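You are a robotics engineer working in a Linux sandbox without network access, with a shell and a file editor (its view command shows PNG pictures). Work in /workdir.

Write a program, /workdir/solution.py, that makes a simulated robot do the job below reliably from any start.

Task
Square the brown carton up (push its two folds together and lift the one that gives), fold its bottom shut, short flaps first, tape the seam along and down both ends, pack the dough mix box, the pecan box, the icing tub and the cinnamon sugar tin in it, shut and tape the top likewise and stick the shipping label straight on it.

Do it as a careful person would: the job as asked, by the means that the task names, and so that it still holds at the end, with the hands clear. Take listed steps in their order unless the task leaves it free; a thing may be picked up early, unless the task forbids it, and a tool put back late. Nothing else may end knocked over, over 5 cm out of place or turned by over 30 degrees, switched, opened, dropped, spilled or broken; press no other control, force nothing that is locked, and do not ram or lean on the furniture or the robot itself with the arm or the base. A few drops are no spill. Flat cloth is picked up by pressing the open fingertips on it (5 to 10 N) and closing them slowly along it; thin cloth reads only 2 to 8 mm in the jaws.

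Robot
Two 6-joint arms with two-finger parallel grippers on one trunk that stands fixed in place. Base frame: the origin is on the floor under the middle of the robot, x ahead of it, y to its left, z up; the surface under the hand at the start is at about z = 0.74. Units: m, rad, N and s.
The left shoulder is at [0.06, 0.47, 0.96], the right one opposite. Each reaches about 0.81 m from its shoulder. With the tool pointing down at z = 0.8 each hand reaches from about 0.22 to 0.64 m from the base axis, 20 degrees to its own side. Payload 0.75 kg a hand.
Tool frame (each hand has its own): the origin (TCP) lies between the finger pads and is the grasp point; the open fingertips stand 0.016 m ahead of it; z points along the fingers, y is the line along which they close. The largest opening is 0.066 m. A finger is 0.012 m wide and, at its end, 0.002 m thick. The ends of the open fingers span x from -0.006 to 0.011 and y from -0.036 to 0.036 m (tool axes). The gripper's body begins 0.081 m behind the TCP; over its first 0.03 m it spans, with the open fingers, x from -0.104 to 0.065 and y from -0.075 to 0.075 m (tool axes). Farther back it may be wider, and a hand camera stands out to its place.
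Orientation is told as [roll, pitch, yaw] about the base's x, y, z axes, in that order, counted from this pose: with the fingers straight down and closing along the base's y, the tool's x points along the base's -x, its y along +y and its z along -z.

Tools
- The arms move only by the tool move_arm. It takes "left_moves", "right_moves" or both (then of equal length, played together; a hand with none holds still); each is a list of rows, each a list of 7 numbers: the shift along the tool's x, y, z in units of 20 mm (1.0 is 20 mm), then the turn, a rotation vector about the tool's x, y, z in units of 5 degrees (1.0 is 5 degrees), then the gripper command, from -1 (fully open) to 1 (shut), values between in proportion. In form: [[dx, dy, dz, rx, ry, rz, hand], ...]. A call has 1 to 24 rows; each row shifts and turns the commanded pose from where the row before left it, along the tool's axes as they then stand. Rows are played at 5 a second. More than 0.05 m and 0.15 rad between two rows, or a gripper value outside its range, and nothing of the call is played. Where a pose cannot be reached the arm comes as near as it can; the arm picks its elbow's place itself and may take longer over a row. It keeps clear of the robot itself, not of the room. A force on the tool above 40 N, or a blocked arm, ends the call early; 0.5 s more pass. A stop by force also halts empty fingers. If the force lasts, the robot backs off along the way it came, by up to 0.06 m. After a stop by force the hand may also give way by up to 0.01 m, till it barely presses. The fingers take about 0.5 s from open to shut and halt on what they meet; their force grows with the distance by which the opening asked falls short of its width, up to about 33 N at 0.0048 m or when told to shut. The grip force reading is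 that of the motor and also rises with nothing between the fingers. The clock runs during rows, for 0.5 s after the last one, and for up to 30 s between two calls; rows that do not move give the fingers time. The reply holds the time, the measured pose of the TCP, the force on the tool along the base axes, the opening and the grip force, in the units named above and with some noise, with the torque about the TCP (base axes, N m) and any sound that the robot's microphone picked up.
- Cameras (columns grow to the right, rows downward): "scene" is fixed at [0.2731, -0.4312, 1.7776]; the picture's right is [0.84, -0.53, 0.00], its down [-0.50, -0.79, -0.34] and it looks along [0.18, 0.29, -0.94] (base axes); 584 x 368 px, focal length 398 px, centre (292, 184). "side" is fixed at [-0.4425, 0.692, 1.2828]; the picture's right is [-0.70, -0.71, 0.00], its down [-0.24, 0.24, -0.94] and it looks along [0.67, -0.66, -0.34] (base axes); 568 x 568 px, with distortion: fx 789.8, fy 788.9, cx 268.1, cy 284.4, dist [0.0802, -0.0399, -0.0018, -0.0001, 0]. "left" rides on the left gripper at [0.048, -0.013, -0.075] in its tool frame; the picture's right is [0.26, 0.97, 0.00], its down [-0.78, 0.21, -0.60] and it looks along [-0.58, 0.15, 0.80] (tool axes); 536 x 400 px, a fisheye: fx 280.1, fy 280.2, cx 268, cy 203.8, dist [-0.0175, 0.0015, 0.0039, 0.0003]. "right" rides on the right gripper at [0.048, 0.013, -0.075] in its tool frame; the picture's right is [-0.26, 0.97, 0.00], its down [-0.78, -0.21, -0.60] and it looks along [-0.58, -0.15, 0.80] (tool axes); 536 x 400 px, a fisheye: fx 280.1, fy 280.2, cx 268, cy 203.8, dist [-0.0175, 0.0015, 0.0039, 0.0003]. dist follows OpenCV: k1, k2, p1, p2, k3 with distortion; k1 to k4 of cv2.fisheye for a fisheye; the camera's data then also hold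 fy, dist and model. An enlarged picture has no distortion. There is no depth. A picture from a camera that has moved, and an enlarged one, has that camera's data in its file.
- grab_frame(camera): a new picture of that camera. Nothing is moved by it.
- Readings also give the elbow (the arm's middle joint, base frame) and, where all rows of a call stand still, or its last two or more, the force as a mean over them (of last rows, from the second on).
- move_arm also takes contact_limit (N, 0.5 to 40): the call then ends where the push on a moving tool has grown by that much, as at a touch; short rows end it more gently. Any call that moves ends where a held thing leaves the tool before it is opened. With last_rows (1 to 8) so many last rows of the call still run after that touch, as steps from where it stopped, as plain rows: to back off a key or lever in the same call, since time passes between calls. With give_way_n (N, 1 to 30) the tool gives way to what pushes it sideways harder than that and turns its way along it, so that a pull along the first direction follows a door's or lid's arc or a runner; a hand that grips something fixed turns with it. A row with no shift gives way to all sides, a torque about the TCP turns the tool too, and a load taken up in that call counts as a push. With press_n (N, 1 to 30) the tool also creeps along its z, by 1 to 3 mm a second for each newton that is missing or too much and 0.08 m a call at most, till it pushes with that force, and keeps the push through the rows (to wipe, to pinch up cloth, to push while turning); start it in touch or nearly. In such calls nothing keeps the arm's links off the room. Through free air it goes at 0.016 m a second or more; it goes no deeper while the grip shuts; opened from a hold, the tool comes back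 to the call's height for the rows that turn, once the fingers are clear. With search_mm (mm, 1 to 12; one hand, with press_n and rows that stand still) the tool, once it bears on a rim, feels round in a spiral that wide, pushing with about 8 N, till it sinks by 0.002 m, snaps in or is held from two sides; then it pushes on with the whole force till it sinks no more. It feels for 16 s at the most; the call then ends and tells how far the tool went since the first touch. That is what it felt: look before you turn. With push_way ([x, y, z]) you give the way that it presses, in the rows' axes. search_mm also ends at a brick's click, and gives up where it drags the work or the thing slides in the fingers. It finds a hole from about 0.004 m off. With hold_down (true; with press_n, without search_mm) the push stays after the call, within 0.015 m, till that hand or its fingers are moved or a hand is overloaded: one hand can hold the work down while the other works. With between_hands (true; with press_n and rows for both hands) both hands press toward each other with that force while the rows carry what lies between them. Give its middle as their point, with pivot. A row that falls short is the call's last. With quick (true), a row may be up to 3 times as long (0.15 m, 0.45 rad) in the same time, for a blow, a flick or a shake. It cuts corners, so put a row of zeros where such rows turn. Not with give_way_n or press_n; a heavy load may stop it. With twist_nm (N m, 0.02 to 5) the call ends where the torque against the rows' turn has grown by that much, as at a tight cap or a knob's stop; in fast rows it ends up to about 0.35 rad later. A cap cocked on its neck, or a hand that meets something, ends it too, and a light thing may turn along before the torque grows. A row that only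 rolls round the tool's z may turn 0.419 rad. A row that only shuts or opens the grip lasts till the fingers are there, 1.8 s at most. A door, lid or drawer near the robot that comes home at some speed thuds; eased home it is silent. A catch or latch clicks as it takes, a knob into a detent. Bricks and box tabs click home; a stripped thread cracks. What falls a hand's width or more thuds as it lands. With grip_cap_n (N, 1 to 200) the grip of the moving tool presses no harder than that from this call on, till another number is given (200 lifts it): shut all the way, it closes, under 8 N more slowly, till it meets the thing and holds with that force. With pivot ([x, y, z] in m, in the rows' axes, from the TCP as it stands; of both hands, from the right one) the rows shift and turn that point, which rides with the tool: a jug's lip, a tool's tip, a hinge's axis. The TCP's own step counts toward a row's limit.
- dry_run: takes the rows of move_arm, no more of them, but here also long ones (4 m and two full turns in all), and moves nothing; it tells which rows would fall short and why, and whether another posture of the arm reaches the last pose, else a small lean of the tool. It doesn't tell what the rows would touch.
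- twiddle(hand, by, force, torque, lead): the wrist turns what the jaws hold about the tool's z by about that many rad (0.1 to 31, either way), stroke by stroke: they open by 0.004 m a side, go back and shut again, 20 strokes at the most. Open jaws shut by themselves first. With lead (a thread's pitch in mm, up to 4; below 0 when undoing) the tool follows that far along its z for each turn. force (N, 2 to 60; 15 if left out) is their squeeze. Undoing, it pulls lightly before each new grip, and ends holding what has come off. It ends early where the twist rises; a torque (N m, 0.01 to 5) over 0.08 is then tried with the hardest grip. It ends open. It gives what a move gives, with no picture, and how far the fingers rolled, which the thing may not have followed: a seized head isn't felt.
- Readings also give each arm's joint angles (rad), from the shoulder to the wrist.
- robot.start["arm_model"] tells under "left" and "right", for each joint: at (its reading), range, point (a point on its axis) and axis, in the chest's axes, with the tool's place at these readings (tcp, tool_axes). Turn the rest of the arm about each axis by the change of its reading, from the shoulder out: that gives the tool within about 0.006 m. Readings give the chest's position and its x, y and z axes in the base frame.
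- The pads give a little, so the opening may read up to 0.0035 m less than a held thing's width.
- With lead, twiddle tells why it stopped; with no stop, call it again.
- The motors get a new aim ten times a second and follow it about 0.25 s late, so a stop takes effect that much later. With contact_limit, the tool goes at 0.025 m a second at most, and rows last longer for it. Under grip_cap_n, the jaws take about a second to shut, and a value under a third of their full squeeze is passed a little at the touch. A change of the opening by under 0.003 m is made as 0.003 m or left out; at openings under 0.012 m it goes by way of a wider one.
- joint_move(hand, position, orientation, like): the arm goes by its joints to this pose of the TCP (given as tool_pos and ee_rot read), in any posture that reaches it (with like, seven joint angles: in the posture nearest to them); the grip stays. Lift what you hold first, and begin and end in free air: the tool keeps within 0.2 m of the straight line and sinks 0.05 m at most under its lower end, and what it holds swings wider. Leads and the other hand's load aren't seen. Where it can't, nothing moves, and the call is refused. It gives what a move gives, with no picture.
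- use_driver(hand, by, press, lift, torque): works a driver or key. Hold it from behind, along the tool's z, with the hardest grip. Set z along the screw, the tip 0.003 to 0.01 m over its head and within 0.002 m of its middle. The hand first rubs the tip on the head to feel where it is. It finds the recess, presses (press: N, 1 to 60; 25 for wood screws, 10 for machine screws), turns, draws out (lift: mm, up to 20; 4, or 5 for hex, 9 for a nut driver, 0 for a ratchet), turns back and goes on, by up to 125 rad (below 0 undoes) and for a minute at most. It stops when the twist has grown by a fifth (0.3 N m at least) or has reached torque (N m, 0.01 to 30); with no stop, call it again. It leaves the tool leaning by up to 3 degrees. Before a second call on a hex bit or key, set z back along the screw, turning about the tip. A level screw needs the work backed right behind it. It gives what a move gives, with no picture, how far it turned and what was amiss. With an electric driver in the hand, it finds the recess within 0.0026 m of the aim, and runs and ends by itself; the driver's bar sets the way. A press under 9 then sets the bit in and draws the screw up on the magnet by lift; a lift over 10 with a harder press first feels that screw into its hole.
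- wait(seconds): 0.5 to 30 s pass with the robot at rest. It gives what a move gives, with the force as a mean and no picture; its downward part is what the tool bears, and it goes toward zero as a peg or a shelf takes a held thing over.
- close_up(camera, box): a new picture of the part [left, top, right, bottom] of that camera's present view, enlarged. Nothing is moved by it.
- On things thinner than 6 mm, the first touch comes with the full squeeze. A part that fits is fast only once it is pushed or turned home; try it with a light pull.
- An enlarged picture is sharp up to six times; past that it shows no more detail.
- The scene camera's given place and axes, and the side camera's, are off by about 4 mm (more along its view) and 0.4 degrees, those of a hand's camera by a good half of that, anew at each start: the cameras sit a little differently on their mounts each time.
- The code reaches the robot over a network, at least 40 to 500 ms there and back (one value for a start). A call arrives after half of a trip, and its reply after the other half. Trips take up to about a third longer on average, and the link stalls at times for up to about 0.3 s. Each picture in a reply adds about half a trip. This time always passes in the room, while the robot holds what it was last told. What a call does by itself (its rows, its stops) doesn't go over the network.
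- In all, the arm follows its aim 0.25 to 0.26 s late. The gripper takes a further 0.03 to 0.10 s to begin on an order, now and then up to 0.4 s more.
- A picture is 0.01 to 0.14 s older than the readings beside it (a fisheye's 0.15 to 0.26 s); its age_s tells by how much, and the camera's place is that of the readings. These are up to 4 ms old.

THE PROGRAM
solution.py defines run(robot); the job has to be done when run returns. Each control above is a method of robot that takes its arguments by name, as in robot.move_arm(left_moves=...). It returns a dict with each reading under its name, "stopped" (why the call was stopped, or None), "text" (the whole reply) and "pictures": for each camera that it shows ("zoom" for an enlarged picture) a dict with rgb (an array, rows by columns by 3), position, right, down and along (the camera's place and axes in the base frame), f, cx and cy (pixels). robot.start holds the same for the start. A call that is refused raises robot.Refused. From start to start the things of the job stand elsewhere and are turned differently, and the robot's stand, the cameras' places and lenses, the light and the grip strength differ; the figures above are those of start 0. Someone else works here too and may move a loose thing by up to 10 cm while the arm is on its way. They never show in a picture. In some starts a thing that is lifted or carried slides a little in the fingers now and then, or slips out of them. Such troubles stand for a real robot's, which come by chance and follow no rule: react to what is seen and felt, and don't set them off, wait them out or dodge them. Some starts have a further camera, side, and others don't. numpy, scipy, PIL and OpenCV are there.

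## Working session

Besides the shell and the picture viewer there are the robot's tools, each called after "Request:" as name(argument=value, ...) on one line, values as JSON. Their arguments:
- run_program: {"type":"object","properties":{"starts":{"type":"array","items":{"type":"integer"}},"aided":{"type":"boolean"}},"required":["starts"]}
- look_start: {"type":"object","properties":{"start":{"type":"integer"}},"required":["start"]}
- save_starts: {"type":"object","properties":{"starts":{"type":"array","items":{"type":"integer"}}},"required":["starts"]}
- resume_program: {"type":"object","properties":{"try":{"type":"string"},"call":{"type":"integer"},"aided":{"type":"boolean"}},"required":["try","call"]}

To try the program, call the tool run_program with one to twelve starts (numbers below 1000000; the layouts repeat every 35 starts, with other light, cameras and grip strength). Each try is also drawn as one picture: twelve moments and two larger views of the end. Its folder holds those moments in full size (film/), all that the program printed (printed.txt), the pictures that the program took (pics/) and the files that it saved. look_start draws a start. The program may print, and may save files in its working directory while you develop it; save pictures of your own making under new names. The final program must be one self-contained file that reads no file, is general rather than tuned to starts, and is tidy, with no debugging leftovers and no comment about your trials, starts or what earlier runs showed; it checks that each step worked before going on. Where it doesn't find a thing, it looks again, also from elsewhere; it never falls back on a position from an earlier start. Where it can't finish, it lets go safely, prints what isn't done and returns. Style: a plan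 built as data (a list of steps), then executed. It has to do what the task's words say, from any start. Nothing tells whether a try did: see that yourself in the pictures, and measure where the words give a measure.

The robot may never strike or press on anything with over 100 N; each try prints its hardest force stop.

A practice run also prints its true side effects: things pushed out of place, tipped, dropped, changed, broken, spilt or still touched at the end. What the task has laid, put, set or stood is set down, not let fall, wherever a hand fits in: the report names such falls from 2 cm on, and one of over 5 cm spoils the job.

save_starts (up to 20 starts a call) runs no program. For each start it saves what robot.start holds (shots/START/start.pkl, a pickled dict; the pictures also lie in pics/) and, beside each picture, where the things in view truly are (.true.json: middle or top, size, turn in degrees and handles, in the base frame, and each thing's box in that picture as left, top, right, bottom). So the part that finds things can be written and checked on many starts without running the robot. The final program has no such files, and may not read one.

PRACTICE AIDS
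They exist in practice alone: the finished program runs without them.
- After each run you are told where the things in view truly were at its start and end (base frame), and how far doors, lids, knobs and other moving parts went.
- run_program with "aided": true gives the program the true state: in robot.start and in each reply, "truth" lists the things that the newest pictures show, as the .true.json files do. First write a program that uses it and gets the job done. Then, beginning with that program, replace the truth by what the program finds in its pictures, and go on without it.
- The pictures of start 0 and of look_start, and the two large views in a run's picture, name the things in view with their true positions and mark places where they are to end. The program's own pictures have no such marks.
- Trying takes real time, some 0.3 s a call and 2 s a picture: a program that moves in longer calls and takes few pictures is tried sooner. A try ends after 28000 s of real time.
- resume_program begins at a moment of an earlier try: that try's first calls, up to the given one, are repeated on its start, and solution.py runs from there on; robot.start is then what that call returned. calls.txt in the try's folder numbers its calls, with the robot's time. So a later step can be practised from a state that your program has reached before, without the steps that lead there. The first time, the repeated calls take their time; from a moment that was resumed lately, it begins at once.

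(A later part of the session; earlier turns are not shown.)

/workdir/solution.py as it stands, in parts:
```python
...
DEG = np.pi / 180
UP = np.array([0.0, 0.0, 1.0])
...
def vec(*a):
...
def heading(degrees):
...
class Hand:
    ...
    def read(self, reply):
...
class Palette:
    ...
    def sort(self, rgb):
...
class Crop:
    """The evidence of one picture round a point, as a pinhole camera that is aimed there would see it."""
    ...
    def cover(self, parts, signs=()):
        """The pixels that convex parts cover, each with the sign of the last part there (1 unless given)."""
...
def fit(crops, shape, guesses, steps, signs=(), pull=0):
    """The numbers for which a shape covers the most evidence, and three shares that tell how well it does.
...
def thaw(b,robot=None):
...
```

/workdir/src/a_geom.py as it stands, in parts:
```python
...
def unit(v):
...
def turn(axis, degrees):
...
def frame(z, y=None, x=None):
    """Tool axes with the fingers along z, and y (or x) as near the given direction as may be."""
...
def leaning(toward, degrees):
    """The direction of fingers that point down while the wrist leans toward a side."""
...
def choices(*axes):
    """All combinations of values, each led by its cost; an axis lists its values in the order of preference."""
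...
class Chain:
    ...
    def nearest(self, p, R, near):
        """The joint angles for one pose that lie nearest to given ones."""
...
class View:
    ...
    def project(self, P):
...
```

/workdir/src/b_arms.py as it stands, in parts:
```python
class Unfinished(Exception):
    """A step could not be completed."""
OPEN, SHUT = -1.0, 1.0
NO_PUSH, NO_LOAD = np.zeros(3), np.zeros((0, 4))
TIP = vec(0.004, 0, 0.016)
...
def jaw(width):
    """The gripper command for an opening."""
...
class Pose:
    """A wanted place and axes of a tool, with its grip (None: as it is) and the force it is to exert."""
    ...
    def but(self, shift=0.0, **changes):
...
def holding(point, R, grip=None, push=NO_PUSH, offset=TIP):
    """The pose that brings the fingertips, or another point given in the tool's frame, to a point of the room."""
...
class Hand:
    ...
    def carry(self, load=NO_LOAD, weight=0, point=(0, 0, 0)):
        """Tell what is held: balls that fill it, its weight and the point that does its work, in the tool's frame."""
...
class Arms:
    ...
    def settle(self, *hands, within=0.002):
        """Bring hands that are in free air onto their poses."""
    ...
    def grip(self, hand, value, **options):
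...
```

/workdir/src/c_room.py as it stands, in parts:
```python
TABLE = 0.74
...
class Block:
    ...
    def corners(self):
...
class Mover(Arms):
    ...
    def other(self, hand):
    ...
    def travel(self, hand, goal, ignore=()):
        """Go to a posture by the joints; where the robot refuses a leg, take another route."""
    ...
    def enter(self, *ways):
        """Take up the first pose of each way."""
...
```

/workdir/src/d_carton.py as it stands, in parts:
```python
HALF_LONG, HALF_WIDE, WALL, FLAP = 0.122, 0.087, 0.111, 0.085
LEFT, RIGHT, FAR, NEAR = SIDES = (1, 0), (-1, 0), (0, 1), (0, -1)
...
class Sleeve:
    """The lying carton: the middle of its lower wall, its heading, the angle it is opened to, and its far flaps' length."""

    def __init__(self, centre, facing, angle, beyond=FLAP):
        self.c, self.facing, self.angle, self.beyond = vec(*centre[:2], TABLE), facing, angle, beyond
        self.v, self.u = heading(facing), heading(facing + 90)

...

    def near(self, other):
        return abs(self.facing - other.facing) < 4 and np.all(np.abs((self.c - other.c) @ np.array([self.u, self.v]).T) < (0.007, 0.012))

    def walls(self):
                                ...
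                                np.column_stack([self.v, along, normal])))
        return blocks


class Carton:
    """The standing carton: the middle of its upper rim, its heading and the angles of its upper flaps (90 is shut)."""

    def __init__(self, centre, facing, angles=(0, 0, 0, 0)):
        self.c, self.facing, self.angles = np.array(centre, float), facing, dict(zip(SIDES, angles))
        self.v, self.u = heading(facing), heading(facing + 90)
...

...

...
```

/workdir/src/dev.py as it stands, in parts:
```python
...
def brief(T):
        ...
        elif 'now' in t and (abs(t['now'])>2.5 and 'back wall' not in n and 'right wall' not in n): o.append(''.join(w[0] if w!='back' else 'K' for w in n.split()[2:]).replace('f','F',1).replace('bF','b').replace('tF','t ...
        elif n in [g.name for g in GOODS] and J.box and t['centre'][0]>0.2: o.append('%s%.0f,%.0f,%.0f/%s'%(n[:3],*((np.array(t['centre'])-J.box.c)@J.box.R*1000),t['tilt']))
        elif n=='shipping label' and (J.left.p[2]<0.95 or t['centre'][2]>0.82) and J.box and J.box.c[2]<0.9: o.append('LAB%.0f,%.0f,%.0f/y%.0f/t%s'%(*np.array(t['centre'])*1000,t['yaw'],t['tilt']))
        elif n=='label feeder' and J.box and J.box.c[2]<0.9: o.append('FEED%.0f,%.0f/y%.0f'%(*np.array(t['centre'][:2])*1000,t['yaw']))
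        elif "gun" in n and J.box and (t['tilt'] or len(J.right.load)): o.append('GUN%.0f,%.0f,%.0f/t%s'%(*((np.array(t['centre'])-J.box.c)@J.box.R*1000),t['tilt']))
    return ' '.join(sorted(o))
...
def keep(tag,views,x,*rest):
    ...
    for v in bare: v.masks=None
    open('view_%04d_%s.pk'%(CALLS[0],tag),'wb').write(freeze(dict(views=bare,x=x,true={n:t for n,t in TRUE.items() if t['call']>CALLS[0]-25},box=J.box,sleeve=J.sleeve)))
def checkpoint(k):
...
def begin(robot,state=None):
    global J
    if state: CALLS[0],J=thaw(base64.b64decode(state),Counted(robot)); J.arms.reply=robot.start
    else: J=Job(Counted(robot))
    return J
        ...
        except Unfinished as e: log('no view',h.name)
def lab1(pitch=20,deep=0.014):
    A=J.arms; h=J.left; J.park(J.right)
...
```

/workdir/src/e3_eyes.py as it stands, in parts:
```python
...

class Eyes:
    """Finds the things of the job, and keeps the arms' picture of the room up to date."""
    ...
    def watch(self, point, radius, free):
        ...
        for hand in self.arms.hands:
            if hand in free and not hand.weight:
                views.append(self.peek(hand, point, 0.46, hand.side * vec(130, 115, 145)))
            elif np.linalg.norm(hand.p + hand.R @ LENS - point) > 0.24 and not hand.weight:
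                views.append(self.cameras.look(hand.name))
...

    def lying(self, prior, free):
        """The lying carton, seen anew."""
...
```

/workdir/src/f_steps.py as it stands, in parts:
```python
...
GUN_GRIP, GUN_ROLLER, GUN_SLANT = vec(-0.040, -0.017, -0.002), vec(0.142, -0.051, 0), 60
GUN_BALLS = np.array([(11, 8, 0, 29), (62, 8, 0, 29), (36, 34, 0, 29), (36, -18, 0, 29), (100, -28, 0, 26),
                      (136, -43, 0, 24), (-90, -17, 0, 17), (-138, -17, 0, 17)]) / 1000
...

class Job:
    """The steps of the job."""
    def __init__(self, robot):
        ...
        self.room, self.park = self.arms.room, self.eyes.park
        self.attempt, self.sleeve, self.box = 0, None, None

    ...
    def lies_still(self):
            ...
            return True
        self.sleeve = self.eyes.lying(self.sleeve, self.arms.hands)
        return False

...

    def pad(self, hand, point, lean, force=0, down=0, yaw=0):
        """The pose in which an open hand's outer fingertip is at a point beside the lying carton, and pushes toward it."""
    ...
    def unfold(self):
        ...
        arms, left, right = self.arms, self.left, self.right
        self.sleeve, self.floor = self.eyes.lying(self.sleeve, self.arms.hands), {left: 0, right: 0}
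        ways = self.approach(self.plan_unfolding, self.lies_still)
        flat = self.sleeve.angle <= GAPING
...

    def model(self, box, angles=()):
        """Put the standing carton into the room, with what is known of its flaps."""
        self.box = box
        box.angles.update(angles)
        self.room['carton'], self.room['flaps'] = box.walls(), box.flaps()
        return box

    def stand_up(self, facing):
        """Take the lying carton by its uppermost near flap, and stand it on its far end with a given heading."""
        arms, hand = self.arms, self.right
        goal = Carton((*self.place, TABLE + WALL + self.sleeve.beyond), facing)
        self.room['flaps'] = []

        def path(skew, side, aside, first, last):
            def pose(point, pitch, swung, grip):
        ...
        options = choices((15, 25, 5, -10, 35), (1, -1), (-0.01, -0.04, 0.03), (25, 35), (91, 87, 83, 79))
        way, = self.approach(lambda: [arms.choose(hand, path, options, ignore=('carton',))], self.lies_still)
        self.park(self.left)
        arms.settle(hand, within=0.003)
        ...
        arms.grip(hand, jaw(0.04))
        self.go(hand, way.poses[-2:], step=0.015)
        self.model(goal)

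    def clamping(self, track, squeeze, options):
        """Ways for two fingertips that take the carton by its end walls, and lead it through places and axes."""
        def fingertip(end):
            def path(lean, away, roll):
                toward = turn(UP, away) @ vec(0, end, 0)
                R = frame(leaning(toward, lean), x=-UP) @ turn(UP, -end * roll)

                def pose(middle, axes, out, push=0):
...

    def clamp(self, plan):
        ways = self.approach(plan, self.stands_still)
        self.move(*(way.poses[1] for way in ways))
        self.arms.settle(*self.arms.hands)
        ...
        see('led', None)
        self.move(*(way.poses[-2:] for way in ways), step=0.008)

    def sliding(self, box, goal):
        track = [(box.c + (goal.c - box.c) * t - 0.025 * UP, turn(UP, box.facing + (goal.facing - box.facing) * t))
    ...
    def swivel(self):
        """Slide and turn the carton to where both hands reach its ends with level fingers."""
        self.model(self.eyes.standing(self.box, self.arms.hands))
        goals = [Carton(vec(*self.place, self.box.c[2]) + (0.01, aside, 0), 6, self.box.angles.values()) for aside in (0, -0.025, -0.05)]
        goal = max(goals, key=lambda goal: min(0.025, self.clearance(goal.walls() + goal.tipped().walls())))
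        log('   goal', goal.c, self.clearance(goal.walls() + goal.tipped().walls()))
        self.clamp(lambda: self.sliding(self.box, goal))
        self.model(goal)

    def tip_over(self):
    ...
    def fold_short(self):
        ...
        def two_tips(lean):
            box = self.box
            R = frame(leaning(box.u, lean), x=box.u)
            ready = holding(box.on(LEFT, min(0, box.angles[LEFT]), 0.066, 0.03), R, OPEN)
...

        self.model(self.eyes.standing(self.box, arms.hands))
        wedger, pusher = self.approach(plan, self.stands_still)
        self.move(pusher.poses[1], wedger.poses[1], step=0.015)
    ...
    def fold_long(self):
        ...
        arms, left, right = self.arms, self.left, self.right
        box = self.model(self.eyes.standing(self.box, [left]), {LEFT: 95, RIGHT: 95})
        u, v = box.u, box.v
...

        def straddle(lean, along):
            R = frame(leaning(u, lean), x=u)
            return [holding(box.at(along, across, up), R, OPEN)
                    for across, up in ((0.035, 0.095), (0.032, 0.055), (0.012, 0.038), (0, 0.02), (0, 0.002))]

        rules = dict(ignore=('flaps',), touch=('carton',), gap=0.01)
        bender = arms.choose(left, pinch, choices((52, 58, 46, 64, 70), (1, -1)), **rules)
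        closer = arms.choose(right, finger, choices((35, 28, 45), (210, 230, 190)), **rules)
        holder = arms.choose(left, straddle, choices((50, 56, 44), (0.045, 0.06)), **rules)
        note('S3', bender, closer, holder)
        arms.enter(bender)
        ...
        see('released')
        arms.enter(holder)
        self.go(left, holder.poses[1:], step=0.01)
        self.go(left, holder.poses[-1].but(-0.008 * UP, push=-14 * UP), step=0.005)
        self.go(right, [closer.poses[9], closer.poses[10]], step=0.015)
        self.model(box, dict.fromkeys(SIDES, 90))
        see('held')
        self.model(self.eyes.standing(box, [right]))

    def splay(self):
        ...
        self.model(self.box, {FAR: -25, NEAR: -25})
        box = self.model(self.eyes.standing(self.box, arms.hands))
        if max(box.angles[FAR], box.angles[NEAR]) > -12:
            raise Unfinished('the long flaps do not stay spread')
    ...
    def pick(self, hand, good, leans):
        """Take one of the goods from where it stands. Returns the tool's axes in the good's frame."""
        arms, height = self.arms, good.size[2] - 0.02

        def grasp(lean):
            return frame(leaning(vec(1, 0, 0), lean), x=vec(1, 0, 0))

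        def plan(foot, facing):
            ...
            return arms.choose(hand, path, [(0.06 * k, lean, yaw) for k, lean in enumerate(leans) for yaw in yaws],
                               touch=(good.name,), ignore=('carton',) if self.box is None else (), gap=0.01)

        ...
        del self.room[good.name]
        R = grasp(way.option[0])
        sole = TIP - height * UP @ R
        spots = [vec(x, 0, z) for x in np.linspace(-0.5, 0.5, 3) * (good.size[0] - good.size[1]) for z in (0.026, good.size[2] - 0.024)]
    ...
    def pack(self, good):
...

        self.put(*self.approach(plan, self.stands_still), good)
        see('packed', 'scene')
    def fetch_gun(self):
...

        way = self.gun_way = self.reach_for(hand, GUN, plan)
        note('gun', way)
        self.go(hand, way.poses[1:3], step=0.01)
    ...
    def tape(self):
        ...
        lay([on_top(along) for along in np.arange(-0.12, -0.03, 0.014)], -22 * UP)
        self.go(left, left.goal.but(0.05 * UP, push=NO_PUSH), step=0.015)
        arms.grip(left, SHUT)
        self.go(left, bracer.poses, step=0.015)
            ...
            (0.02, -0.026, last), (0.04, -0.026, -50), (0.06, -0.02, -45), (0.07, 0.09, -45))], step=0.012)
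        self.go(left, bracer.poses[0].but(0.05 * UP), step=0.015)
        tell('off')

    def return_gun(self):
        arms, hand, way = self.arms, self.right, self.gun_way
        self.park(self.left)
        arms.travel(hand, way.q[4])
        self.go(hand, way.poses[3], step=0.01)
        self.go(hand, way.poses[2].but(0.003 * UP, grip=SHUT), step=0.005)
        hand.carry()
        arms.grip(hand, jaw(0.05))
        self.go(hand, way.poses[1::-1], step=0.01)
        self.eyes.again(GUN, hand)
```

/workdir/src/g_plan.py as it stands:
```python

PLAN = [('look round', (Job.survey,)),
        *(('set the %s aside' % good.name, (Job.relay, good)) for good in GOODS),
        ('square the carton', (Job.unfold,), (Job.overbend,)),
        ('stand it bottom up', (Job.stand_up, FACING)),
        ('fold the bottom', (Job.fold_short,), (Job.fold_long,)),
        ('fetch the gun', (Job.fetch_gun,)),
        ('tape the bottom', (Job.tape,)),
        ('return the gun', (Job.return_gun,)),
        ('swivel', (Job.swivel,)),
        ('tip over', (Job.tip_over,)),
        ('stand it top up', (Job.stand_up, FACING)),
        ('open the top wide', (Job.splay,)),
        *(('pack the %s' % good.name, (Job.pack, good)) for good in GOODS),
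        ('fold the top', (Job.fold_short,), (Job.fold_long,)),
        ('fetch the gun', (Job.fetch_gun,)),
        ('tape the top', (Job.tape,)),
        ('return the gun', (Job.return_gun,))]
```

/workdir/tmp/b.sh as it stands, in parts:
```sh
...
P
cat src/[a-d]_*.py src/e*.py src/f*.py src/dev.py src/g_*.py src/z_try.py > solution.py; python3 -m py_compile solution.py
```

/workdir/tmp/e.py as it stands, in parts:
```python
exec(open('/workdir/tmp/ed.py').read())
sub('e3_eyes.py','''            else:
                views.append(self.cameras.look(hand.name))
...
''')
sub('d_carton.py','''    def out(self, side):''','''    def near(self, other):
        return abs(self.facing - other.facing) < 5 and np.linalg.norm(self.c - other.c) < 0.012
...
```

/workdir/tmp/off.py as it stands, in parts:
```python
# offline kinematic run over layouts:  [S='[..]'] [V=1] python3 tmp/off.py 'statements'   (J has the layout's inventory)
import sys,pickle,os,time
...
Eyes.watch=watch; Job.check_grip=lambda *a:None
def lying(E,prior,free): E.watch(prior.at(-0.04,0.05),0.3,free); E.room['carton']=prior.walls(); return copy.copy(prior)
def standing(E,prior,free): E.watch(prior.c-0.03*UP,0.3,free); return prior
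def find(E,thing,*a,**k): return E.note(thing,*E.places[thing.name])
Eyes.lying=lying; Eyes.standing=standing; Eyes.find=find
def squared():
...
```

View /workdir/tmp/a.png

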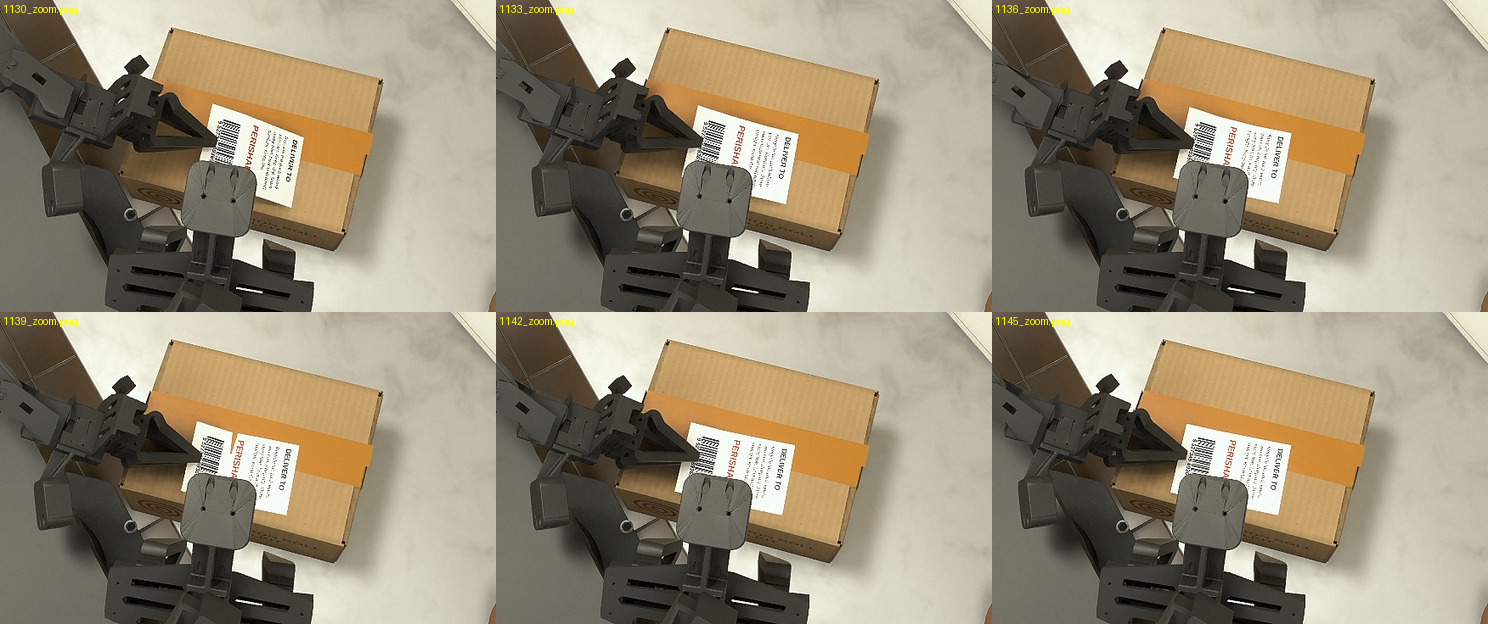

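```bash
cd /workdir; cat tmp/ov.py | head -40; cat > tmp/lab.py <<'E'
import sys,glob,os
os.chdir('/workdir/tmp')
exec(open('../solution.py').read())
d=thaw(open(glob.glob('../runs/111*/view*label.pk')[0],'rb').read())
J=thaw(open(glob.glob('../runs/109*/state_23.pk')[0],'rb').read())[1]
pal=J.eyes.cameras.palettes
views=d['views']; B=d['box']; tipp=d['x'][:3]
for v,c in zip(views,('scene','right','left')): v.masks=pal[c].sort(v.rgb)
print(d['true']['shipping label'],B.facing,tipp)
def shape(x,y,facing,droop):
    ahead,side=heading(facing-90),0.038*heading(facing)
    e=[vec(x,y,tipp[2]+0.006)]
    for a in (28,droop,droop+3): e.append(e[-1]+0.038*(ahead*np.cos(a*DEG)-UP*np.sin(a*DEG)))
    return [np.array([a-side,a+side,b-side,b+side]) for a,b in zip(e,e[1:])]
out=[]
for vs in (views[:1],views[:2],views[1:2]):
    crops=[]
    for v in vs:
        m=v.masks; val=(m['pale']|m['glare']&m['plain']).astype(np.float32)-(m['card']|m['orange'])
        c=Crop(v,val,tipp-0.035*B.u-0.03*UP,0.1)
        crops.append(c)
    g=tipp+0.012*B.u
    r=fit(crops,shape,[(*g[:2],B.facing,40)],(0.008,0.008,6,8)); print(np.round(r[0],4),np.round(r[1:],2),'yaw rel',r[0][2]-B.facing)
    for c in crops:
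        im=np.dstack([(c.values+1)*100]*3).astype(np.uint8); cv=c.cover(shape(*r[0])).astype(np.uint8)
        cv2.drawContours(im,cv2.findContours(cv,cv2.RETR_LIST,cv2.CHAIN_APPROX_NONE)[0],-1,(0,0,255),1); out.append(im)
out.append(cv2.resize(views[2].rgb[...,::-1],(343,256)))
cv2.imwrite('a.png',np.hstack(out))
E
python3 tmp/lab.py
```

```text
# ov.py FILE [x...] : outlines of a saved standing fit
exec(open('/workdir/tmp/vis.py').read())
f=sorted(glob.glob('runs/'+sys.argv[1]))[int(sys.argv[2])]; D=thaw(open(f,'rb').read()); x=D['x']; print(f,x)
B=Carton((x[1],x[2],D['box'].c[2]),x[3],eval(sys.argv[3]) if len(sys.argv)>3 else np.clip(x[4:],-90,95))
save([outline(V,[b.corners() for b in B.walls()+B.flaps()]) for V in D['views']],3,size=(536,400))
{'name': 'shipping label', 'centre': [0.356, -0.205, 0.904], 'size': [0.076, 0.114, 0.0], 'yaw': -133.0, 'tilt': 40, 'foot_top_z': [0.87, 0.938], 'call': 1047} 45.279999999999994 [ 0.3345 -0.1788  0.9323]
[ 0.326  -0.1708 47.8    35.84  ] [0.9  0.   0.42] yaw rel 2.519999999999996
[ 0.326  -0.1714 47.14   36.24  ] [0.97 0.01 0.39] yaw rel 1.8599999999999994
[ 0.326  -0.1702 45.28   34.48  ] [0.96 0.01 0.36] yaw rel 0.0
```

View /workdir/tmp/a.png

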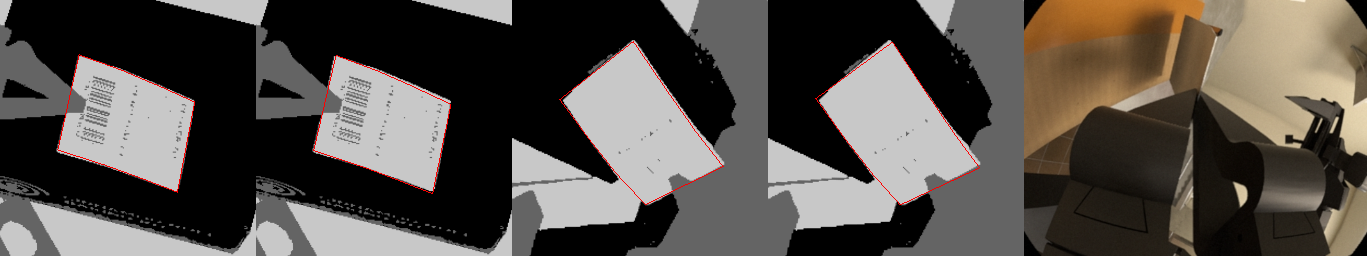

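```bash
cd /workdir; cp -r src tmp/src_bak2
python3 - <<'E'
exec(open('/workdir/tmp/ed.py').read())
# ---- eyes
between('e3_eyes.py','    def lying(self, prior, free):','@@END@@','') if False else None
s=open('src/e3_eyes.py').read()
s=s[:s.index('    def lying(self, prior, free):')]
s+='''    def carton(self, free, *priors):
        """The carton seen anew, lying or standing, as the one of some earlier states that suits the pictures best."""
        crops, views = self.watch(np.mean([prior.middle() for prior in priors], axis=0), max(prior.RADIUS for prior in priors), free)
        fits = [(fit_sleeve if isinstance(prior, Sleeve) else fit_carton)(crops, prior) for prior in priors]
        found, seen, gainsaid, missed = min(fits, key=lambda result: 2 * result[2] + result[3])
        for f in fits: keep(type(f[0]).__name__, views, np.r_[f[0].c[:2], f[0].facing, f[0].angle if isinstance(f[0], Sleeve) else list(f[0].angles.values())], *f[1:])
        if free and (seen < 0.4 or gainsaid > 0.12 or missed > 0.36):
            raise Unfinished('the carton is not to be seen as it should be')
        return found

    def taped(self, box):
        """Whether tape lies all along the seam."""
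        view = self.cameras.look('scene', box.c, 0.17)
        grid = np.array([[box.at(along, across, 0.004) for across in np.linspace(-0.01, 0.01, 9)] for along in np.linspace(-0.11, 0.11, 23)])
        orange = cv2.remap(view.masks['orange'].astype(np.float32), view.project(grid).astype(np.float32), None, cv2.INTER_LINEAR)
        log('   seam', ''.join('%d' % (9 * v) for v in orange.mean(1)))
        return np.mean(orange.mean(1) > 0.5) > 0.9

    def label(self, edge, facing, droop):
        """The middle of the label's near end and its heading, as it lies on the carton or droops over it; None if it isn't there."""
        def shape(x, y, facing, droop):
            ahead, aside = heading(facing), 0.039 * heading(facing + 90)
            bends = np.cumsum([vec(x, y, edge[2])] + [0.0385 * leaning(-ahead, 90 - part * droop) for part in (0.75, 1, 1.1)], axis=0)
            return [np.array([a - aside, a + aside, b - aside, b + aside]) for a, b in zip(bends, bends[1:])]

        middle = np.concatenate(shape(*edge[:2], facing, droop)).mean(0)
        view = self.cameras.look('scene', middle, 0.15)
        white = view.masks['pale'].astype(np.float32) - (view.masks['card'] | view.masks['orange'])
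        x, seen, gainsaid, _ = fit([Crop(view, white, middle, 0.1)], shape, [(*edge[:2], facing, droop)], (0.008, 0.008, 6, droop / 5))
        keep('label', [view], x, seen, gainsaid)
        return (vec(*x[:2], edge[2]), x[2]) if seen > 0.5 and gainsaid < 0.1 else None
'''
s=s.replace('''class Eyes:''','''def fit_sleeve(crops, prior):
    def sleeve(x, y, facing, angle):
        return Sleeve((x, y), facing, np.clip(angle, 1, 140), prior.beyond)

    guesses = [(*prior.at(along)[:2], prior.facing, angle) for along in (0, -0.06, 0.06) for angle in (90, 45, 5)]
    x, *shares = fit(crops, lambda *x: [wall.corners() for wall in sleeve(*x).walls()], guesses, (0.02, 0.02, 8, 10))
    return sleeve(*x), *shares


def fit_carton(crops, prior):
    def carton(x, y, facing, *angles):
        return Carton((x, y, prior.c[2]), facing, np.clip(angles, -90, 95))

    def shape(shear, *numbers):
        box = carton(*numbers)
        skew = np.eye(3) + np.tan(shear * DEG) * np.outer(box.v, box.u)
        return [(block.corners() - box.c) @ skew + box.c for block in box.walls() + box.flaps()]

    guesses = [(0, *prior.c[:2], prior.facing + turned, *prior.angles.values()) for turned in (0, -20, 20)]
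    guesses.append((0, *prior.c[:2], prior.facing, 30, 30, 30, 30))
    x, *shares = fit(crops, shape, guesses, (4, 0.02, 0.02, 8, 16, 16, 16, 16), pull=vec(8, 0, 0, 0, 8, 8, 8, 8))
    return carton(*x[1:]), *shares


class Eyes:''')
open('src/e3_eyes.py','w').write(s)
sub('d_carton.py','''and its far flaps' length."""
''','''and its far flaps' length."""

    RADIUS = 0.33
''','''    def near(self, other):
        return abs(self.facing - other.facing) < 4''','''    def middle(self):
        return self.at(-0.04, 0.05)

    def near(self, other):
        return abs(self.facing - other.facing) < 4''','''(90 is shut)."""
''','''(90 is shut)."""

    RADIUS = 0.28
''','''    def near(self, other):
        return abs(self.facing - other.facing) < 5''','''    def middle(self):
        return self.at(0, 0, -0.03)

    def near(self, other):
        return abs(self.facing - other.facing) < 5''','''        return blocks


class Carton''','''        return blocks

    def flaps(self):
        return []


class Carton''')
E
grep -n "self.box\b\|self.sleeve\b" src/f_steps.py | wc -l; cat tmp/ed.py
```

```text
47
def sub(p,*pairs):
    p='/workdir/src/'+p; s=open(p).read()
    for a,b in zip(pairs[::2],pairs[1::2]):
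        assert a in s,(p,a)
        s=s.replace(a,b)
    open(p,'w').write(s)
def between(p,a,b,new):
    p='/workdir/src/'+p; s=open(p).read(); i=s.index(a); j=s.index(b,i) if b else len(s)
    open(p,'w').write(s[:i]+new+s[j:])
```

```bash
cd /workdir; python3 - <<'E'
exec(open('/workdir/tmp/ed.py').read())
F='f_steps.py'
between(F,'        self.attempt, self.sleeve, self.box = 0, None, None','    def pad(self','''        self.attempt, self.place, self.floor, self.across = 0, None, {}, 0
        self.box, self.expected, self.seen, self.holding_shut = None, [], False, False
        self.grasps, self.gun_way = {}, None

    def carry_out(self, steps):
        """Do the steps of one stage; after a mishap, draw back and begin the stage anew. Returns the last mishap, if all fails."""
        for self.attempt in range(ATTEMPTS):
            try:
                if self.attempt:
                    self.withdraw()
                for action, *arguments in steps:
                    action(self, *arguments)
                return None
            except (Unfinished, self.arms.robot.Refused) as error:
                mishap = error
                failed(error)
        return mishap

    def free_hands(self):
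        return [self.right] if self.holding_shut else self.arms.hands

    def withdraw(self):
        """Stop pushing, let go of the carton, and draw the hands back and up, except one that keeps the flaps shut."""
        arms, self.seen = self.arms, False
        arms.play({hand: [Pose(hand.p, hand.R, hand.goal.grip)] * 2 for hand in self.free_hands()})
        for hand in self.free_hands():
            if hand.weight and hand.width < 0.012:
                hand.carry()
            if hand.p[2] > 1.08:
                continue
            if not len(hand.load) and hand.goal.grip > jaw(0.02):
                arms.grip(hand, jaw(hand.width + 0.018), grip_cap_n=200)
            ends = [hand.goal.but(0.09 * unit(UP - back * hand.R[:, 2])) for back in ((0, 1) if hand.weight else (1, 3, 0))]
            arms.go(hand, max(ends, key=lambda end: min(0.1, hand.chain.nearest(end.p, end.R, hand.q)[1])), step=0.01)

    def move(self, *arguments, **options):
        self.seen = False
        stopped = self.arms.move(*arguments, **options)
        if stopped:
            raise Unfinished('a move was stopped: ' + stopped)

    def go(self, hand, way, **options):
        self.move(**{hand.name: way}, **options)

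    def model(self, box, angles=()):
        """Put the carton into the room, with what is known of its flaps."""
        if angles:
            box.angles.update(angles)
        self.box, self.room['carton'], self.room['flaps'] = box, box.walls(), box.flaps()
        return box

    def look(self, *hands):
        """See how the carton lies or stands, unless nothing has been done since the last look."""
        if not self.seen:
            self.model(self.eyes.carton(hands or self.free_hands(), self.box, *self.expected))
            self.seen, self.expected = True, []
        return self.box

    def approach(self, plan):
        """Take up the first poses of the planned ways; plan anew till a look from there finds the carton unmoved."""
        for last in (False, False, True):
            self.look()
            ways = plan()
            note('approach', *ways)
            self.arms.enter(*ways)
            if last or self.eyes.carton((), self.box).near(self.box):
                return ways
            self.seen = False

    def survey(self):
        self.eyes.survey()
        foot, facing = self.eyes.places[FLAT.name]
        self.box = Sleeve(foot + 0.085 * heading(facing + 90), facing, 2)
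        self.place = max(0.39, self.box.c[0] - 0.08), -0.175

''')
sub(F,'''        self.sleeve, self.floor = self.eyes.lying(self.sleeve, self.arms.hands), {left: 0, right: 0}
        ways = self.approach(self.plan_unfolding, self.lies_still)''','''        self.floor = {left: 0, right: 0}
        ways = self.approach(self.plan_unfolding)''',
'''        self.sleeve = self.eyes.lying(self.sleeve, self.arms.hands)
        if not 84 < self.sleeve.angle < 100:''','''        if not 84 < self.look().angle < 100:''',
'''    def model(self, box, angles=()):
        """Put the standing carton into the room, with what is known of its flaps."""
        self.box = box
        box.angles.update(angles)
        self.room['carton'], self.room['flaps'] = box.walls(), box.flaps()
        return box

''','',
'''        arms, hand = self.arms, self.right
        goal = Carton((*self.place, TABLE + WALL + self.sleeve.beyond), facing)
        self.room['flaps'] = []
''','''        arms, hand = self.arms, self.right
        if isinstance(self.look(), Carton):
            return
        goal = Carton((*self.place, TABLE + WALL + self.sleeve.beyond), facing)
''',
"ignore=('carton',))], self.lies_still)\n        self.park(self.left)","ignore=('carton',))])\n        self.expected = [goal]\n        self.park(self.left)",
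'''        self.go(hand, way.poses[-2:], step=0.015)
        self.model(goal)
''','''        self.go(hand, way.poses[-2:], step=0.015)
        self.look_for(goal)

    def look_for(self, goal):
        """Check that the carton has been stood up or laid down as meant."""
        self.expected = [self.box]
        self.model(goal)
        if type(self.look()) is not type(goal):
            raise Unfinished('the carton has not turned over')
''',
'''    def clamp(self, plan):
        ways = self.approach(plan, self.stands_still)
''','''    def clamp(self, plan, goal):
        ways = self.approach(plan)
        self.expected = [goal()]
''','''        self.move(*(way.poses[-2:] for way in ways), step=0.008)
''','''        self.move(*(way.poses[-2:] for way in ways), step=0.008)
        self.look_for(goal())
''',
'''        self.model(self.eyes.standing(self.box, self.arms.hands))
        goals = [Carton(vec(*self.place, self.box.c[2])''','''        goals = [Carton(vec(*self.place, self.look().c[2])''',
'''        self.clamp(lambda: self.sliding(self.box, goal))
        self.model(goal)
''','''        self.clamp(lambda: self.sliding(self.box, goal), lambda: goal)
''',
'''        self.model(self.eyes.standing(self.box, self.arms.hands))
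        self.clamp(lambda: self.tipping(self.box))
        self.sleeve = self.box.tipped()
        self.room['carton'], self.room['flaps'] = self.sleeve.walls(), []
        self.sleeve = self.eyes.lying(self.sleeve, self.arms.hands)
''','''        if isinstance(self.look(), Carton):
            self.clamp(lambda: self.tipping(self.box), lambda: self.box.tipped())
''',
'''        self.model(self.eyes.standing(self.box, arms.hands))
        wedger, pusher = self.approach(plan, self.stands_still)''','''        wedger, pusher = self.approach(plan)''',
'''self.model(self.eyes.standing(self.box, [left]), {LEFT: 95, RIGHT: 95})''','''self.model(self.look(left), {LEFT: 95, RIGHT: 95})''',
'''        def straddle(lean, along):
            R = frame(leaning(u, lean), x=u)
            return [holding(box.at(along, across, up), R, OPEN)
                    for across, up in ((0.035, 0.095), (0.032, 0.055), (0.012, 0.038), (0, 0.02), (0, 0.002))]

''','',
'''        holder = arms.choose(left, straddle, choices((50, 56, 44), (0.045, 0.06)), **rules)
        note('S3', bender, closer, holder)''','''        note('S3', bender, closer)''',
'''        arms.enter(holder)
        self.go(left, holder.poses[1:], step=0.01)
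        self.go(left, holder.poses[-1].but(-0.008 * UP, push=-14 * UP), step=0.005)
        self.go(right, [closer.poses[9], closer.poses[10]], step=0.015)
        self.model(box, dict.fromkeys(SIDES, 90))
        see('held')
        self.model(self.eyes.standing(box, [right]))
''','''        self.hold_shut(0.035)
        self.go(right, [closer.poses[9], closer.poses[10]], step=0.015)
        self.holding_shut = True
        see('held')

    def hold_shut(self, aside):
        """Press both long flaps down with the left hand's two fingertips, coming from the side of one that stands up."""
        box, left = self.box, self.left

        def straddle(lean, along):
            R = frame(leaning(box.u, lean), x=box.u)
            return [holding(box.at(along, part * aside, up), R, OPEN)
                    for part, up in ((1, 0.095), (0.9, 0.055), (0.35, 0.038), (0, 0.02), (0, 0.002))]

        way = self.arms.choose(left, straddle, choices((50, 56, 44), (0.045, 0.06)), ignore=('flaps',), touch=('carton',), gap=0.01)
        self.arms.enter(way)
        self.go(left, way.poses[1:], step=0.01)
        self.go(left, way.poses[-1].but(-0.008 * UP, push=-14 * UP), step=0.005)
        self.model(box, dict.fromkeys(SIDES, 90))
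''',
'''        self.model(self.eyes.standing(self.box, arms.hands))
        ways = self.approach(plan, self.stands_still)''','''        ways = self.approach(plan)''',
'''        box = self.model(self.eyes.standing(self.box, arms.hands))
        if max(box''','''        box = self.look()
        if max(box''',
'''ignore=('carton',) if self.box is None else ()''','''ignore=('carton',) if isinstance(self.box, Sleeve) else ()''',
'''        arms, height = self.arms, good.size[2] - 0.02
''','''        arms, height = self.arms, good.size[2] - 0.02
        if hand.weight:
            return self.grasps[good.name]
''','''        R = grasp(way.option[0])
''','''        R = self.grasps[good.name] = grasp(way.option[0])
''',
'''        self.put(*self.approach(plan, self.stands_still), good)''','''        self.seen = not self.attempt
        self.put(*self.approach(plan), good)''',
'''        way = self.gun_way = self.reach_for(hand, GUN, plan)
''','''        if hand.weight:
            return
        way = self.gun_way = self.reach_for(hand, GUN, plan)
''',
'''        box = self.box
        u, v, end, shift''','''        if not self.holding_shut:
            self.look()
            self.hold_shut(0)
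            self.holding_shut = True
        box = self.box
        u, v, end, shift''',
'''        self.go(left, bracer.poses[0].but(0.05 * UP), step=0.015)
        tell('off')
''','''        self.holding_shut = False
        self.go(left, bracer.poses[0].but(0.05 * UP), step=0.015)
        tell('off')
        self.park(left, right)
        if not self.eyes.taped(box):
            raise Unfinished('the seam is not taped all along')
''',
'''        self.go(left, left.goal.but(0.05 * UP, push=NO_PUSH), step=0.015)
        arms.grip(left, SHUT)''','''        self.holding_shut = False
        self.go(left, left.goal.but(0.05 * UP, push=NO_PUSH), step=0.015)
        arms.grip(left, SHUT)''',
'''        self.holding_shut = False
        self.go(left, bracer.poses[0].but(0.05 * UP), step=0.015)''','''        self.go(left, bracer.poses[0].but(0.05 * UP), step=0.015)''',
'''        arms, hand, way = self.arms, self.right, self.gun_way
        self.park(self.left)
        arms.travel(hand, way.q[4])
        self.go(hand, way.poses[3], step=0.01)
        self.go(hand, way.poses[2].but(0.003 * UP, grip=SHUT), step=0.005)
        hand.carry()
        arms.grip(hand, jaw(0.05))
        self.go(hand, way.poses[1::-1], step=0.01)
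        self.eyes.again(GUN, hand)
''','''        """Lay the tape gun back where it was taken from."""
        arms, hand, way = self.arms, self.right, self.gun_way
        if hand.weight:
            arms.travel(hand, way.q[4])
            self.go(hand, way.poses[3], step=0.01)
            self.go(hand, way.poses[2].but(0.003 * UP, grip=SHUT), step=0.005)
            hand.carry()
            arms.grip(hand, jaw(0.05))
            self.go(hand, way.poses[1::-1], step=0.01)
        self.eyes.again(GUN, hand)

    def fetch_label(self):
        """Pinch the label's free end with the left hand, and peel it off the feeder."""
        arms, hand = self.arms, self.left

        def plan(foot, facing):
            def path(skew, pitch, side):
                back, rise = -heading(facing), 0.024 * np.sin(pitch * DEG)
                at = holding(foot + turn(UP, facing) @ LABEL_GRIP, turn(UP, facing) @ label_grasp(pitch, skew, side), jaw(0.03))
                return ([at.but(0.06 * UP - 0.05 * at.R[:, 2], grip=OPEN), at.but(0.02 * back), at, at.but(rise * UP, grip=SHUT)]
                        + [at.but(up * UP + out * back, grip=SHUT) for up, out in ((0.03, 0), (0.055, 0.02), (0.1, 0.04), (0.16, 0.04))])

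            return arms.choose(hand, path, choices((0, -15, 15, -30, 30, -45, -60), (20, 30, 40), (1, -1)), touch=(FEEDER.name,), gap=0.01)

        if len(hand.load):
            return
        self.look()
        self.park(self.right)
        way = self.reach_for(hand, FEEDER, plan)
        note('label', way)
        for pose in way.poses[1:3]:
            self.go(hand, pose, step=0.008)
            arms.settle(hand)
        arms.play({hand: [way.poses[3]] * 4})
        see('pinched', 'scene', hand.p, 0.12)
        skew, _, side = self.grasps['label'] = way.option
        hand.carry(np.array([(*(TIP + vec(ahead, 0, -0.3 * ahead) @ label_grasp(0, skew, side)), 0.04) for ahead in (0.03, 0.07)]))
        self.go(hand, way.poses[4:], step=0.005)
        self.seen = True

    def lay_label(self):
        """Line the label up over the near flap, lower its far end onto it, lay the rest down, and slip the finger out."""
        arms, hand, (skew, _, side) = self.arms, self.left, self.grasps['label']

        def path(pitch, turned=0, shift=0):
            box = self.box
            R = turn(UP, box.facing - 90 + turned) @ label_grasp(pitch, skew, side)
            return [holding(box.at(0.043 + along, LABEL_ACROSS, up) + shift, R, SHUT) for along, up in (
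                (-0.018, 0.14), (-0.018, 0.09), (-0.018, 0.062), (-0.008, 0.04), (-0.002, 0.02), (0.05, 0.02), (0.06, 0.08))]

        way, = self.approach(lambda: [arms.choose(hand, path, choices((25, 30, 35)), ignore=('flaps',), touch=('carton',), gap=0.005)])
        box, turned, shift = self.box, 0, np.zeros(3)
        for _ in range(4):
            poses = path(*way.option, turned, shift)
            self.go(hand, poses[1], step=0.01)
            arms.settle(hand)
            meant = box.at(0.039, LABEL_ACROSS, 0.096)
            found = self.eyes.label(meant, box.facing - 90, 36)
            if found is None:
                hand.carry()
                raise Unfinished('the label is not in the hand')
            off, askew = meant - found[0], box.facing - 90 - found[1]
            if abs(askew) < 1.5 and np.linalg.norm(off) < 0.003:
                break
            turned, shift = turned + askew, shift + off
        self.go(hand, poses[2:5], step=0.005)
        see('laid', 'scene', box.c, 0.16)
        hand.carry()
        arms.grip(hand, jaw(0.012))
        self.go(hand, poses[5].but(grip=hand.goal.grip), step=0.004)
        self.go(hand, poses[6].but(grip=hand.goal.grip))

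    def smooth_label(self):
        """Press the label on from end to end, and check that it is straight."""
        arms, hand = self.arms, self.right

        def path(lean, side):
            box = self.box
            R = frame(leaning(-box.u, lean), x=side * box.u)
            return [holding(box.at(along, LABEL_ACROSS, up), R, jaw(0.04)) for along, up in (
                (-0.038, 0.08), (-0.038, 0.016), (0, 0.016), (0.038, 0.016), (0.038, 0.08))]

        way, = self.approach(lambda: [arms.choose(hand, path, choices((15, 25, 5, 35), (1, -1)), touch=('carton', 'flaps'))])
        for pose in way.poses[1:4]:
            self.go(hand, pose, step=0.01)
            arms.settle(hand, within=0.003)
            if arms.feel(hand, -UP, 0.026) is None:
                raise Unfinished('the label is not felt')
            self.go(hand, [hand.goal.but(push=-10 * UP)] * 5)
            see('pressed', None)
            self.go(hand, pose, step=0.01)
        self.go(hand, way.poses[4])
        self.park(*arms.hands)
        found = self.eyes.label(self.box.at(0.057, LABEL_ACROSS, 0.005), self.box.facing - 90, 0)
        if found is None or abs(found[1] + 90 - self.box.facing) > 6:
            raise Unfinished('the label does not lie straight on the carton')
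''',
'''GUN_BALLS = np''','''LABEL_GRIP, LABEL_ACROSS = vec(-0.069, 0, 0.077), -0.041
GUN_BALLS = np''',
'''class Job:''','''def label_grasp(pitch, skew, side):
    """The tool's axes in a level frame whose x runs along the label, away from its held end."""
    return turn(vec(0, 1, 0), pitch) @ frame(heading(skew), y=side * UP)


class Job:''',
'self.sleeve','self.box')
open('src/g_plan.py','w').write('''

PLAN = [('look round', (Job.survey,)),
        *(('set the %s aside' % good.name, (Job.relay, good)) for good in GOODS),
        ('square the carton', (Job.unfold,), (Job.overbend,)),
        ('stand it bottom up', (Job.stand_up, FACING)),
        ('fold the bottom', (Job.fold_short,), (Job.fold_long,)),
        ('tape the bottom', (Job.look,), (Job.fetch_gun,), (Job.tape,)),
        ('return the gun', (Job.return_gun,)),
        ('swivel', (Job.swivel,)),
        ('tip over', (Job.tip_over,)),
        ('stand it top up', (Job.stand_up, FACING)),
        ('open the top wide', (Job.splay,)),
        *(('pack the %s' % good.name, (Job.pack, good)) for good in GOODS),
        ('fold the top', (Job.fold_short,), (Job.fold_long,)),
        ('tape the top', (Job.look,), (Job.fetch_gun,), (Job.tape,)),
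        ('return the gun', (Job.return_gun,)),
        ('stick the label on', (Job.fetch_label,), (Job.lay_label,)),
        ('press the label down', (Job.smooth_label,))]
''')
sub('e3_eyes.py',"if free and (seen < 0.4","if any(not hand.weight for hand in free) and (seen < 0.4",
 "if hand in free and not hand.weight:","if hand in free and not len(hand.load):","> 0.24 and not hand.weight:","> 0.24 and not len(hand.load):")
s=open('src/dev.py').read(); s=s[:s.index('def lab1(')]
s=s.replace(",box=J.box,sleeve=J.sleeve)",",box=J.box)").replace("and J.box and t['centre'][0]>0.2","and isinstance(J.box,Carton) and t['centre'][0]>0.2").replace('''"gun" in n and J.box and''','''"gun" in n and isinstance(J.box,Carton) and''')
s=s.replace("(J.left.p[2]<0.95 or t['centre'][2]>0.82) and J.box and J.box.c[2]<0.9","(len(J.left.load) and not J.left.weight or abs(t['centre'][2]-0.815)>0.002)").replace("elif n=='label feeder' and J.box and J.box.c[2]<0.9:","elif n=='label feeder':")
s=s.replace("J.arms.reply=robot.start\n","J.arms.reply=robot.start; [vars(J).setdefault(k,v) for k,v in dict(expected=[],seen=False,holding_shut=False,grasps={}).items()]\n")
open('src/dev.py','w').write(s)
s=open('tmp/off.py').read()
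i=s.index('def lying(E'); j=s.index('def find(E')
s=s[:i]+'''def carton(E,free,*priors): E.watch(priors[0].middle(),0.3,free); return copy.copy(priors[0])
Eyes.carton=carton; Eyes.taped=lambda *a:True; Eyes.label=lambda E,e,f,d:(e,f)
'''+s[j:]
s=s.replace("Eyes.lying=lying; Eyes.standing=standing; ","").replace('J.sleeve','J.box')
open('tmp/off.py','w').write(s)
E
tmp/b.sh 21 22; W=150 python3 tmp/off.py 'stood(0.851,(90,90,90,90)); J.fetch_label(); J.lay_label(); J.smooth_label()' | cut -c1-150
```

```text
0 label (-15,30,1)1.9 UNF the left hand has no free way within its reach |336 fetch_label:1845 go:1173 move:1168 0s
1 label (0,20,1)2.0 approach (25)2.0 approach (15,1)2.0 |192 smooth_label:1899 go:1173 move:1168 0s
2 label (0,20,-1)1.9 approach (25)1.6 approach (15,1)2.0 |192 smooth_label:1899 go:1173 move:1168 0s
3 label (0,20,1)2.0 approach (25)2.0 approach (15,1)2.0 |192 smooth_label:1899 go:1173 move:1168 0s
4 label (0,20,1)2.0 approach (25)2.0 approach (15,1)2.0 |192 smooth_label:1899 go:1173 move:1168 0s
5 label (15,20,1)1.9 approach (25)1.2 approach (15,1)2.0 |181 lay_label:1862 go:1173 move:1168 0s
6 label (0,20,1)2.0 approach (25)2.0 approach (15,1)2.0 |192 smooth_label:1899 go:1173 move:1168 0s
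7 label (0,20,1)2.0 approach (25)2.0 approach (15,1)2.0 |192 smooth_label:1899 go:1173 move:1168 0s
8 label (-30,30,1)1.8 approach (25)0.8 approach (15,1)2.0 |192 smooth_label:1899 go:1173 move:1168 0s
9 label (-15,20,1)1.9 UNF the left hand has no free way within its reach |422 fetch_label:1845 go:1173 move:1168 0s
10 label (0,20,-1)1.9 approach (25)1.6 approach (15,1)2.0 |192 smooth_label:1899 go:1173 move:1168 1s
11 label (0,20,1)2.0 approach (25)2.0 approach (15,1)2.0 |192 smooth_label:1899 go:1173 move:1168 0s
12 label (-15,20,1)1.9 UNF the left hand has no free way within its reach |374 fetch_label:1845 go:1173 move:1168 0s
13 label (0,20,1)2.0 approach (25)2.0 approach (15,1)2.0 |192 smooth_label:1899 go:1173 move:1168 0s
14 label (0,30,1)1.9 approach (25)2.0 approach (15,1)2.0 |192 smooth_label:1899 go:1173 move:1168 0s
15 label (-15,20,1)1.9 UNF the left hand has no free way within its reach |383 fetch_label:1845 go:1173 move:1168 0s
16 label (0,20,1)2.0 approach (25)2.0 approach (15,1)2.0 |192 smooth_label:1899 go:1173 move:1168 0s
17 label (0,20,1)2.0 approach (25)2.0 approach (15,1)2.0 |192 smooth_label:1899 go:1173 move:1168 0s
18 label (0,20,-1)1.9 approach (25)1.6 approach (15,1)2.0 |192 smooth_label:1899 go:1173 move:1168 0s
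19 label (0,20,1)2.0 approach (25)2.0 approach (15,1)2.0 |192 smooth_label:1899 go:1173 move:1168 0s
20 label (-15,20,1)1.9 UNF the left hand has no free way within its reach |409 fetch_label:1845 go:1173 move:1168 0s
21 label (0,20,1)2.0 approach (25)2.0 approach (15,1)2.0 |192 smooth_label:1899 go:1173 move:1168 0s
22 label (-15,20,1)1.9 UNF the left hand has no free way within its reach |548 fetch_label:1845 go:1173 move:1168 0s
23 label (0,20,1)2.0 approach (25)2.0 approach (15,1)2.0 |192 smooth_label:1899 go:1173 move:1168 0s
24 label (0,20,1)2.0 approach (25)2.0 approach (15,1)2.0 |192 smooth_label:1899 go:1173 move:1168 0s
25 label (-15,20,1)1.9 UNF the left hand has no free way within its reach |378 fetch_label:1845 go:1173 move:1168 0s
26 label (0,20,1)2.0 approach (25)2.0 approach (15,1)2.0 |192 smooth_label:1899 go:1173 move:1168 0s
27 label (0,20,1)2.0 approach (25)2.0 approach (15,1)2.0 |192 smooth_label:1899 go:1173 move:1168 0s
28 label (0,20,1)2.0 approach (25)2.0 approach (15,1)2.0 |192 smooth_label:1899 go:1173 move:1168 0s
29 label (0,30,1)1.9 approach (25)2.0 approach (15,1)2.0 |192 smooth_label:1899 go:1173 move:1168 0s
30 label (0,20,1)2.0 approach (25)2.0 approach (15,1)2.0 |192 smooth_label:1899 go:1173 move:1168 0s
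31 label (-15,30,1)1.9 UNF the left hand has no free way within its reach |340 fetch_label:1845 go:1173 move:1168 0s
32 label (-15,30,1)1.9 UNF the left hand has no free way within its reach |320 fetch_label:1845 go:1173 move:1168 0s
33 label (0,20,1)2.0 approach (25)2.0 approach (15,1)2.0 |192 smooth_label:1899 go:1173 move:1168 0s
34 label (0,20,1)2.0 approach (25)2.0 approach (15,1)2.0 |192 smooth_label:1899 go:1173 move:1168 0s
```

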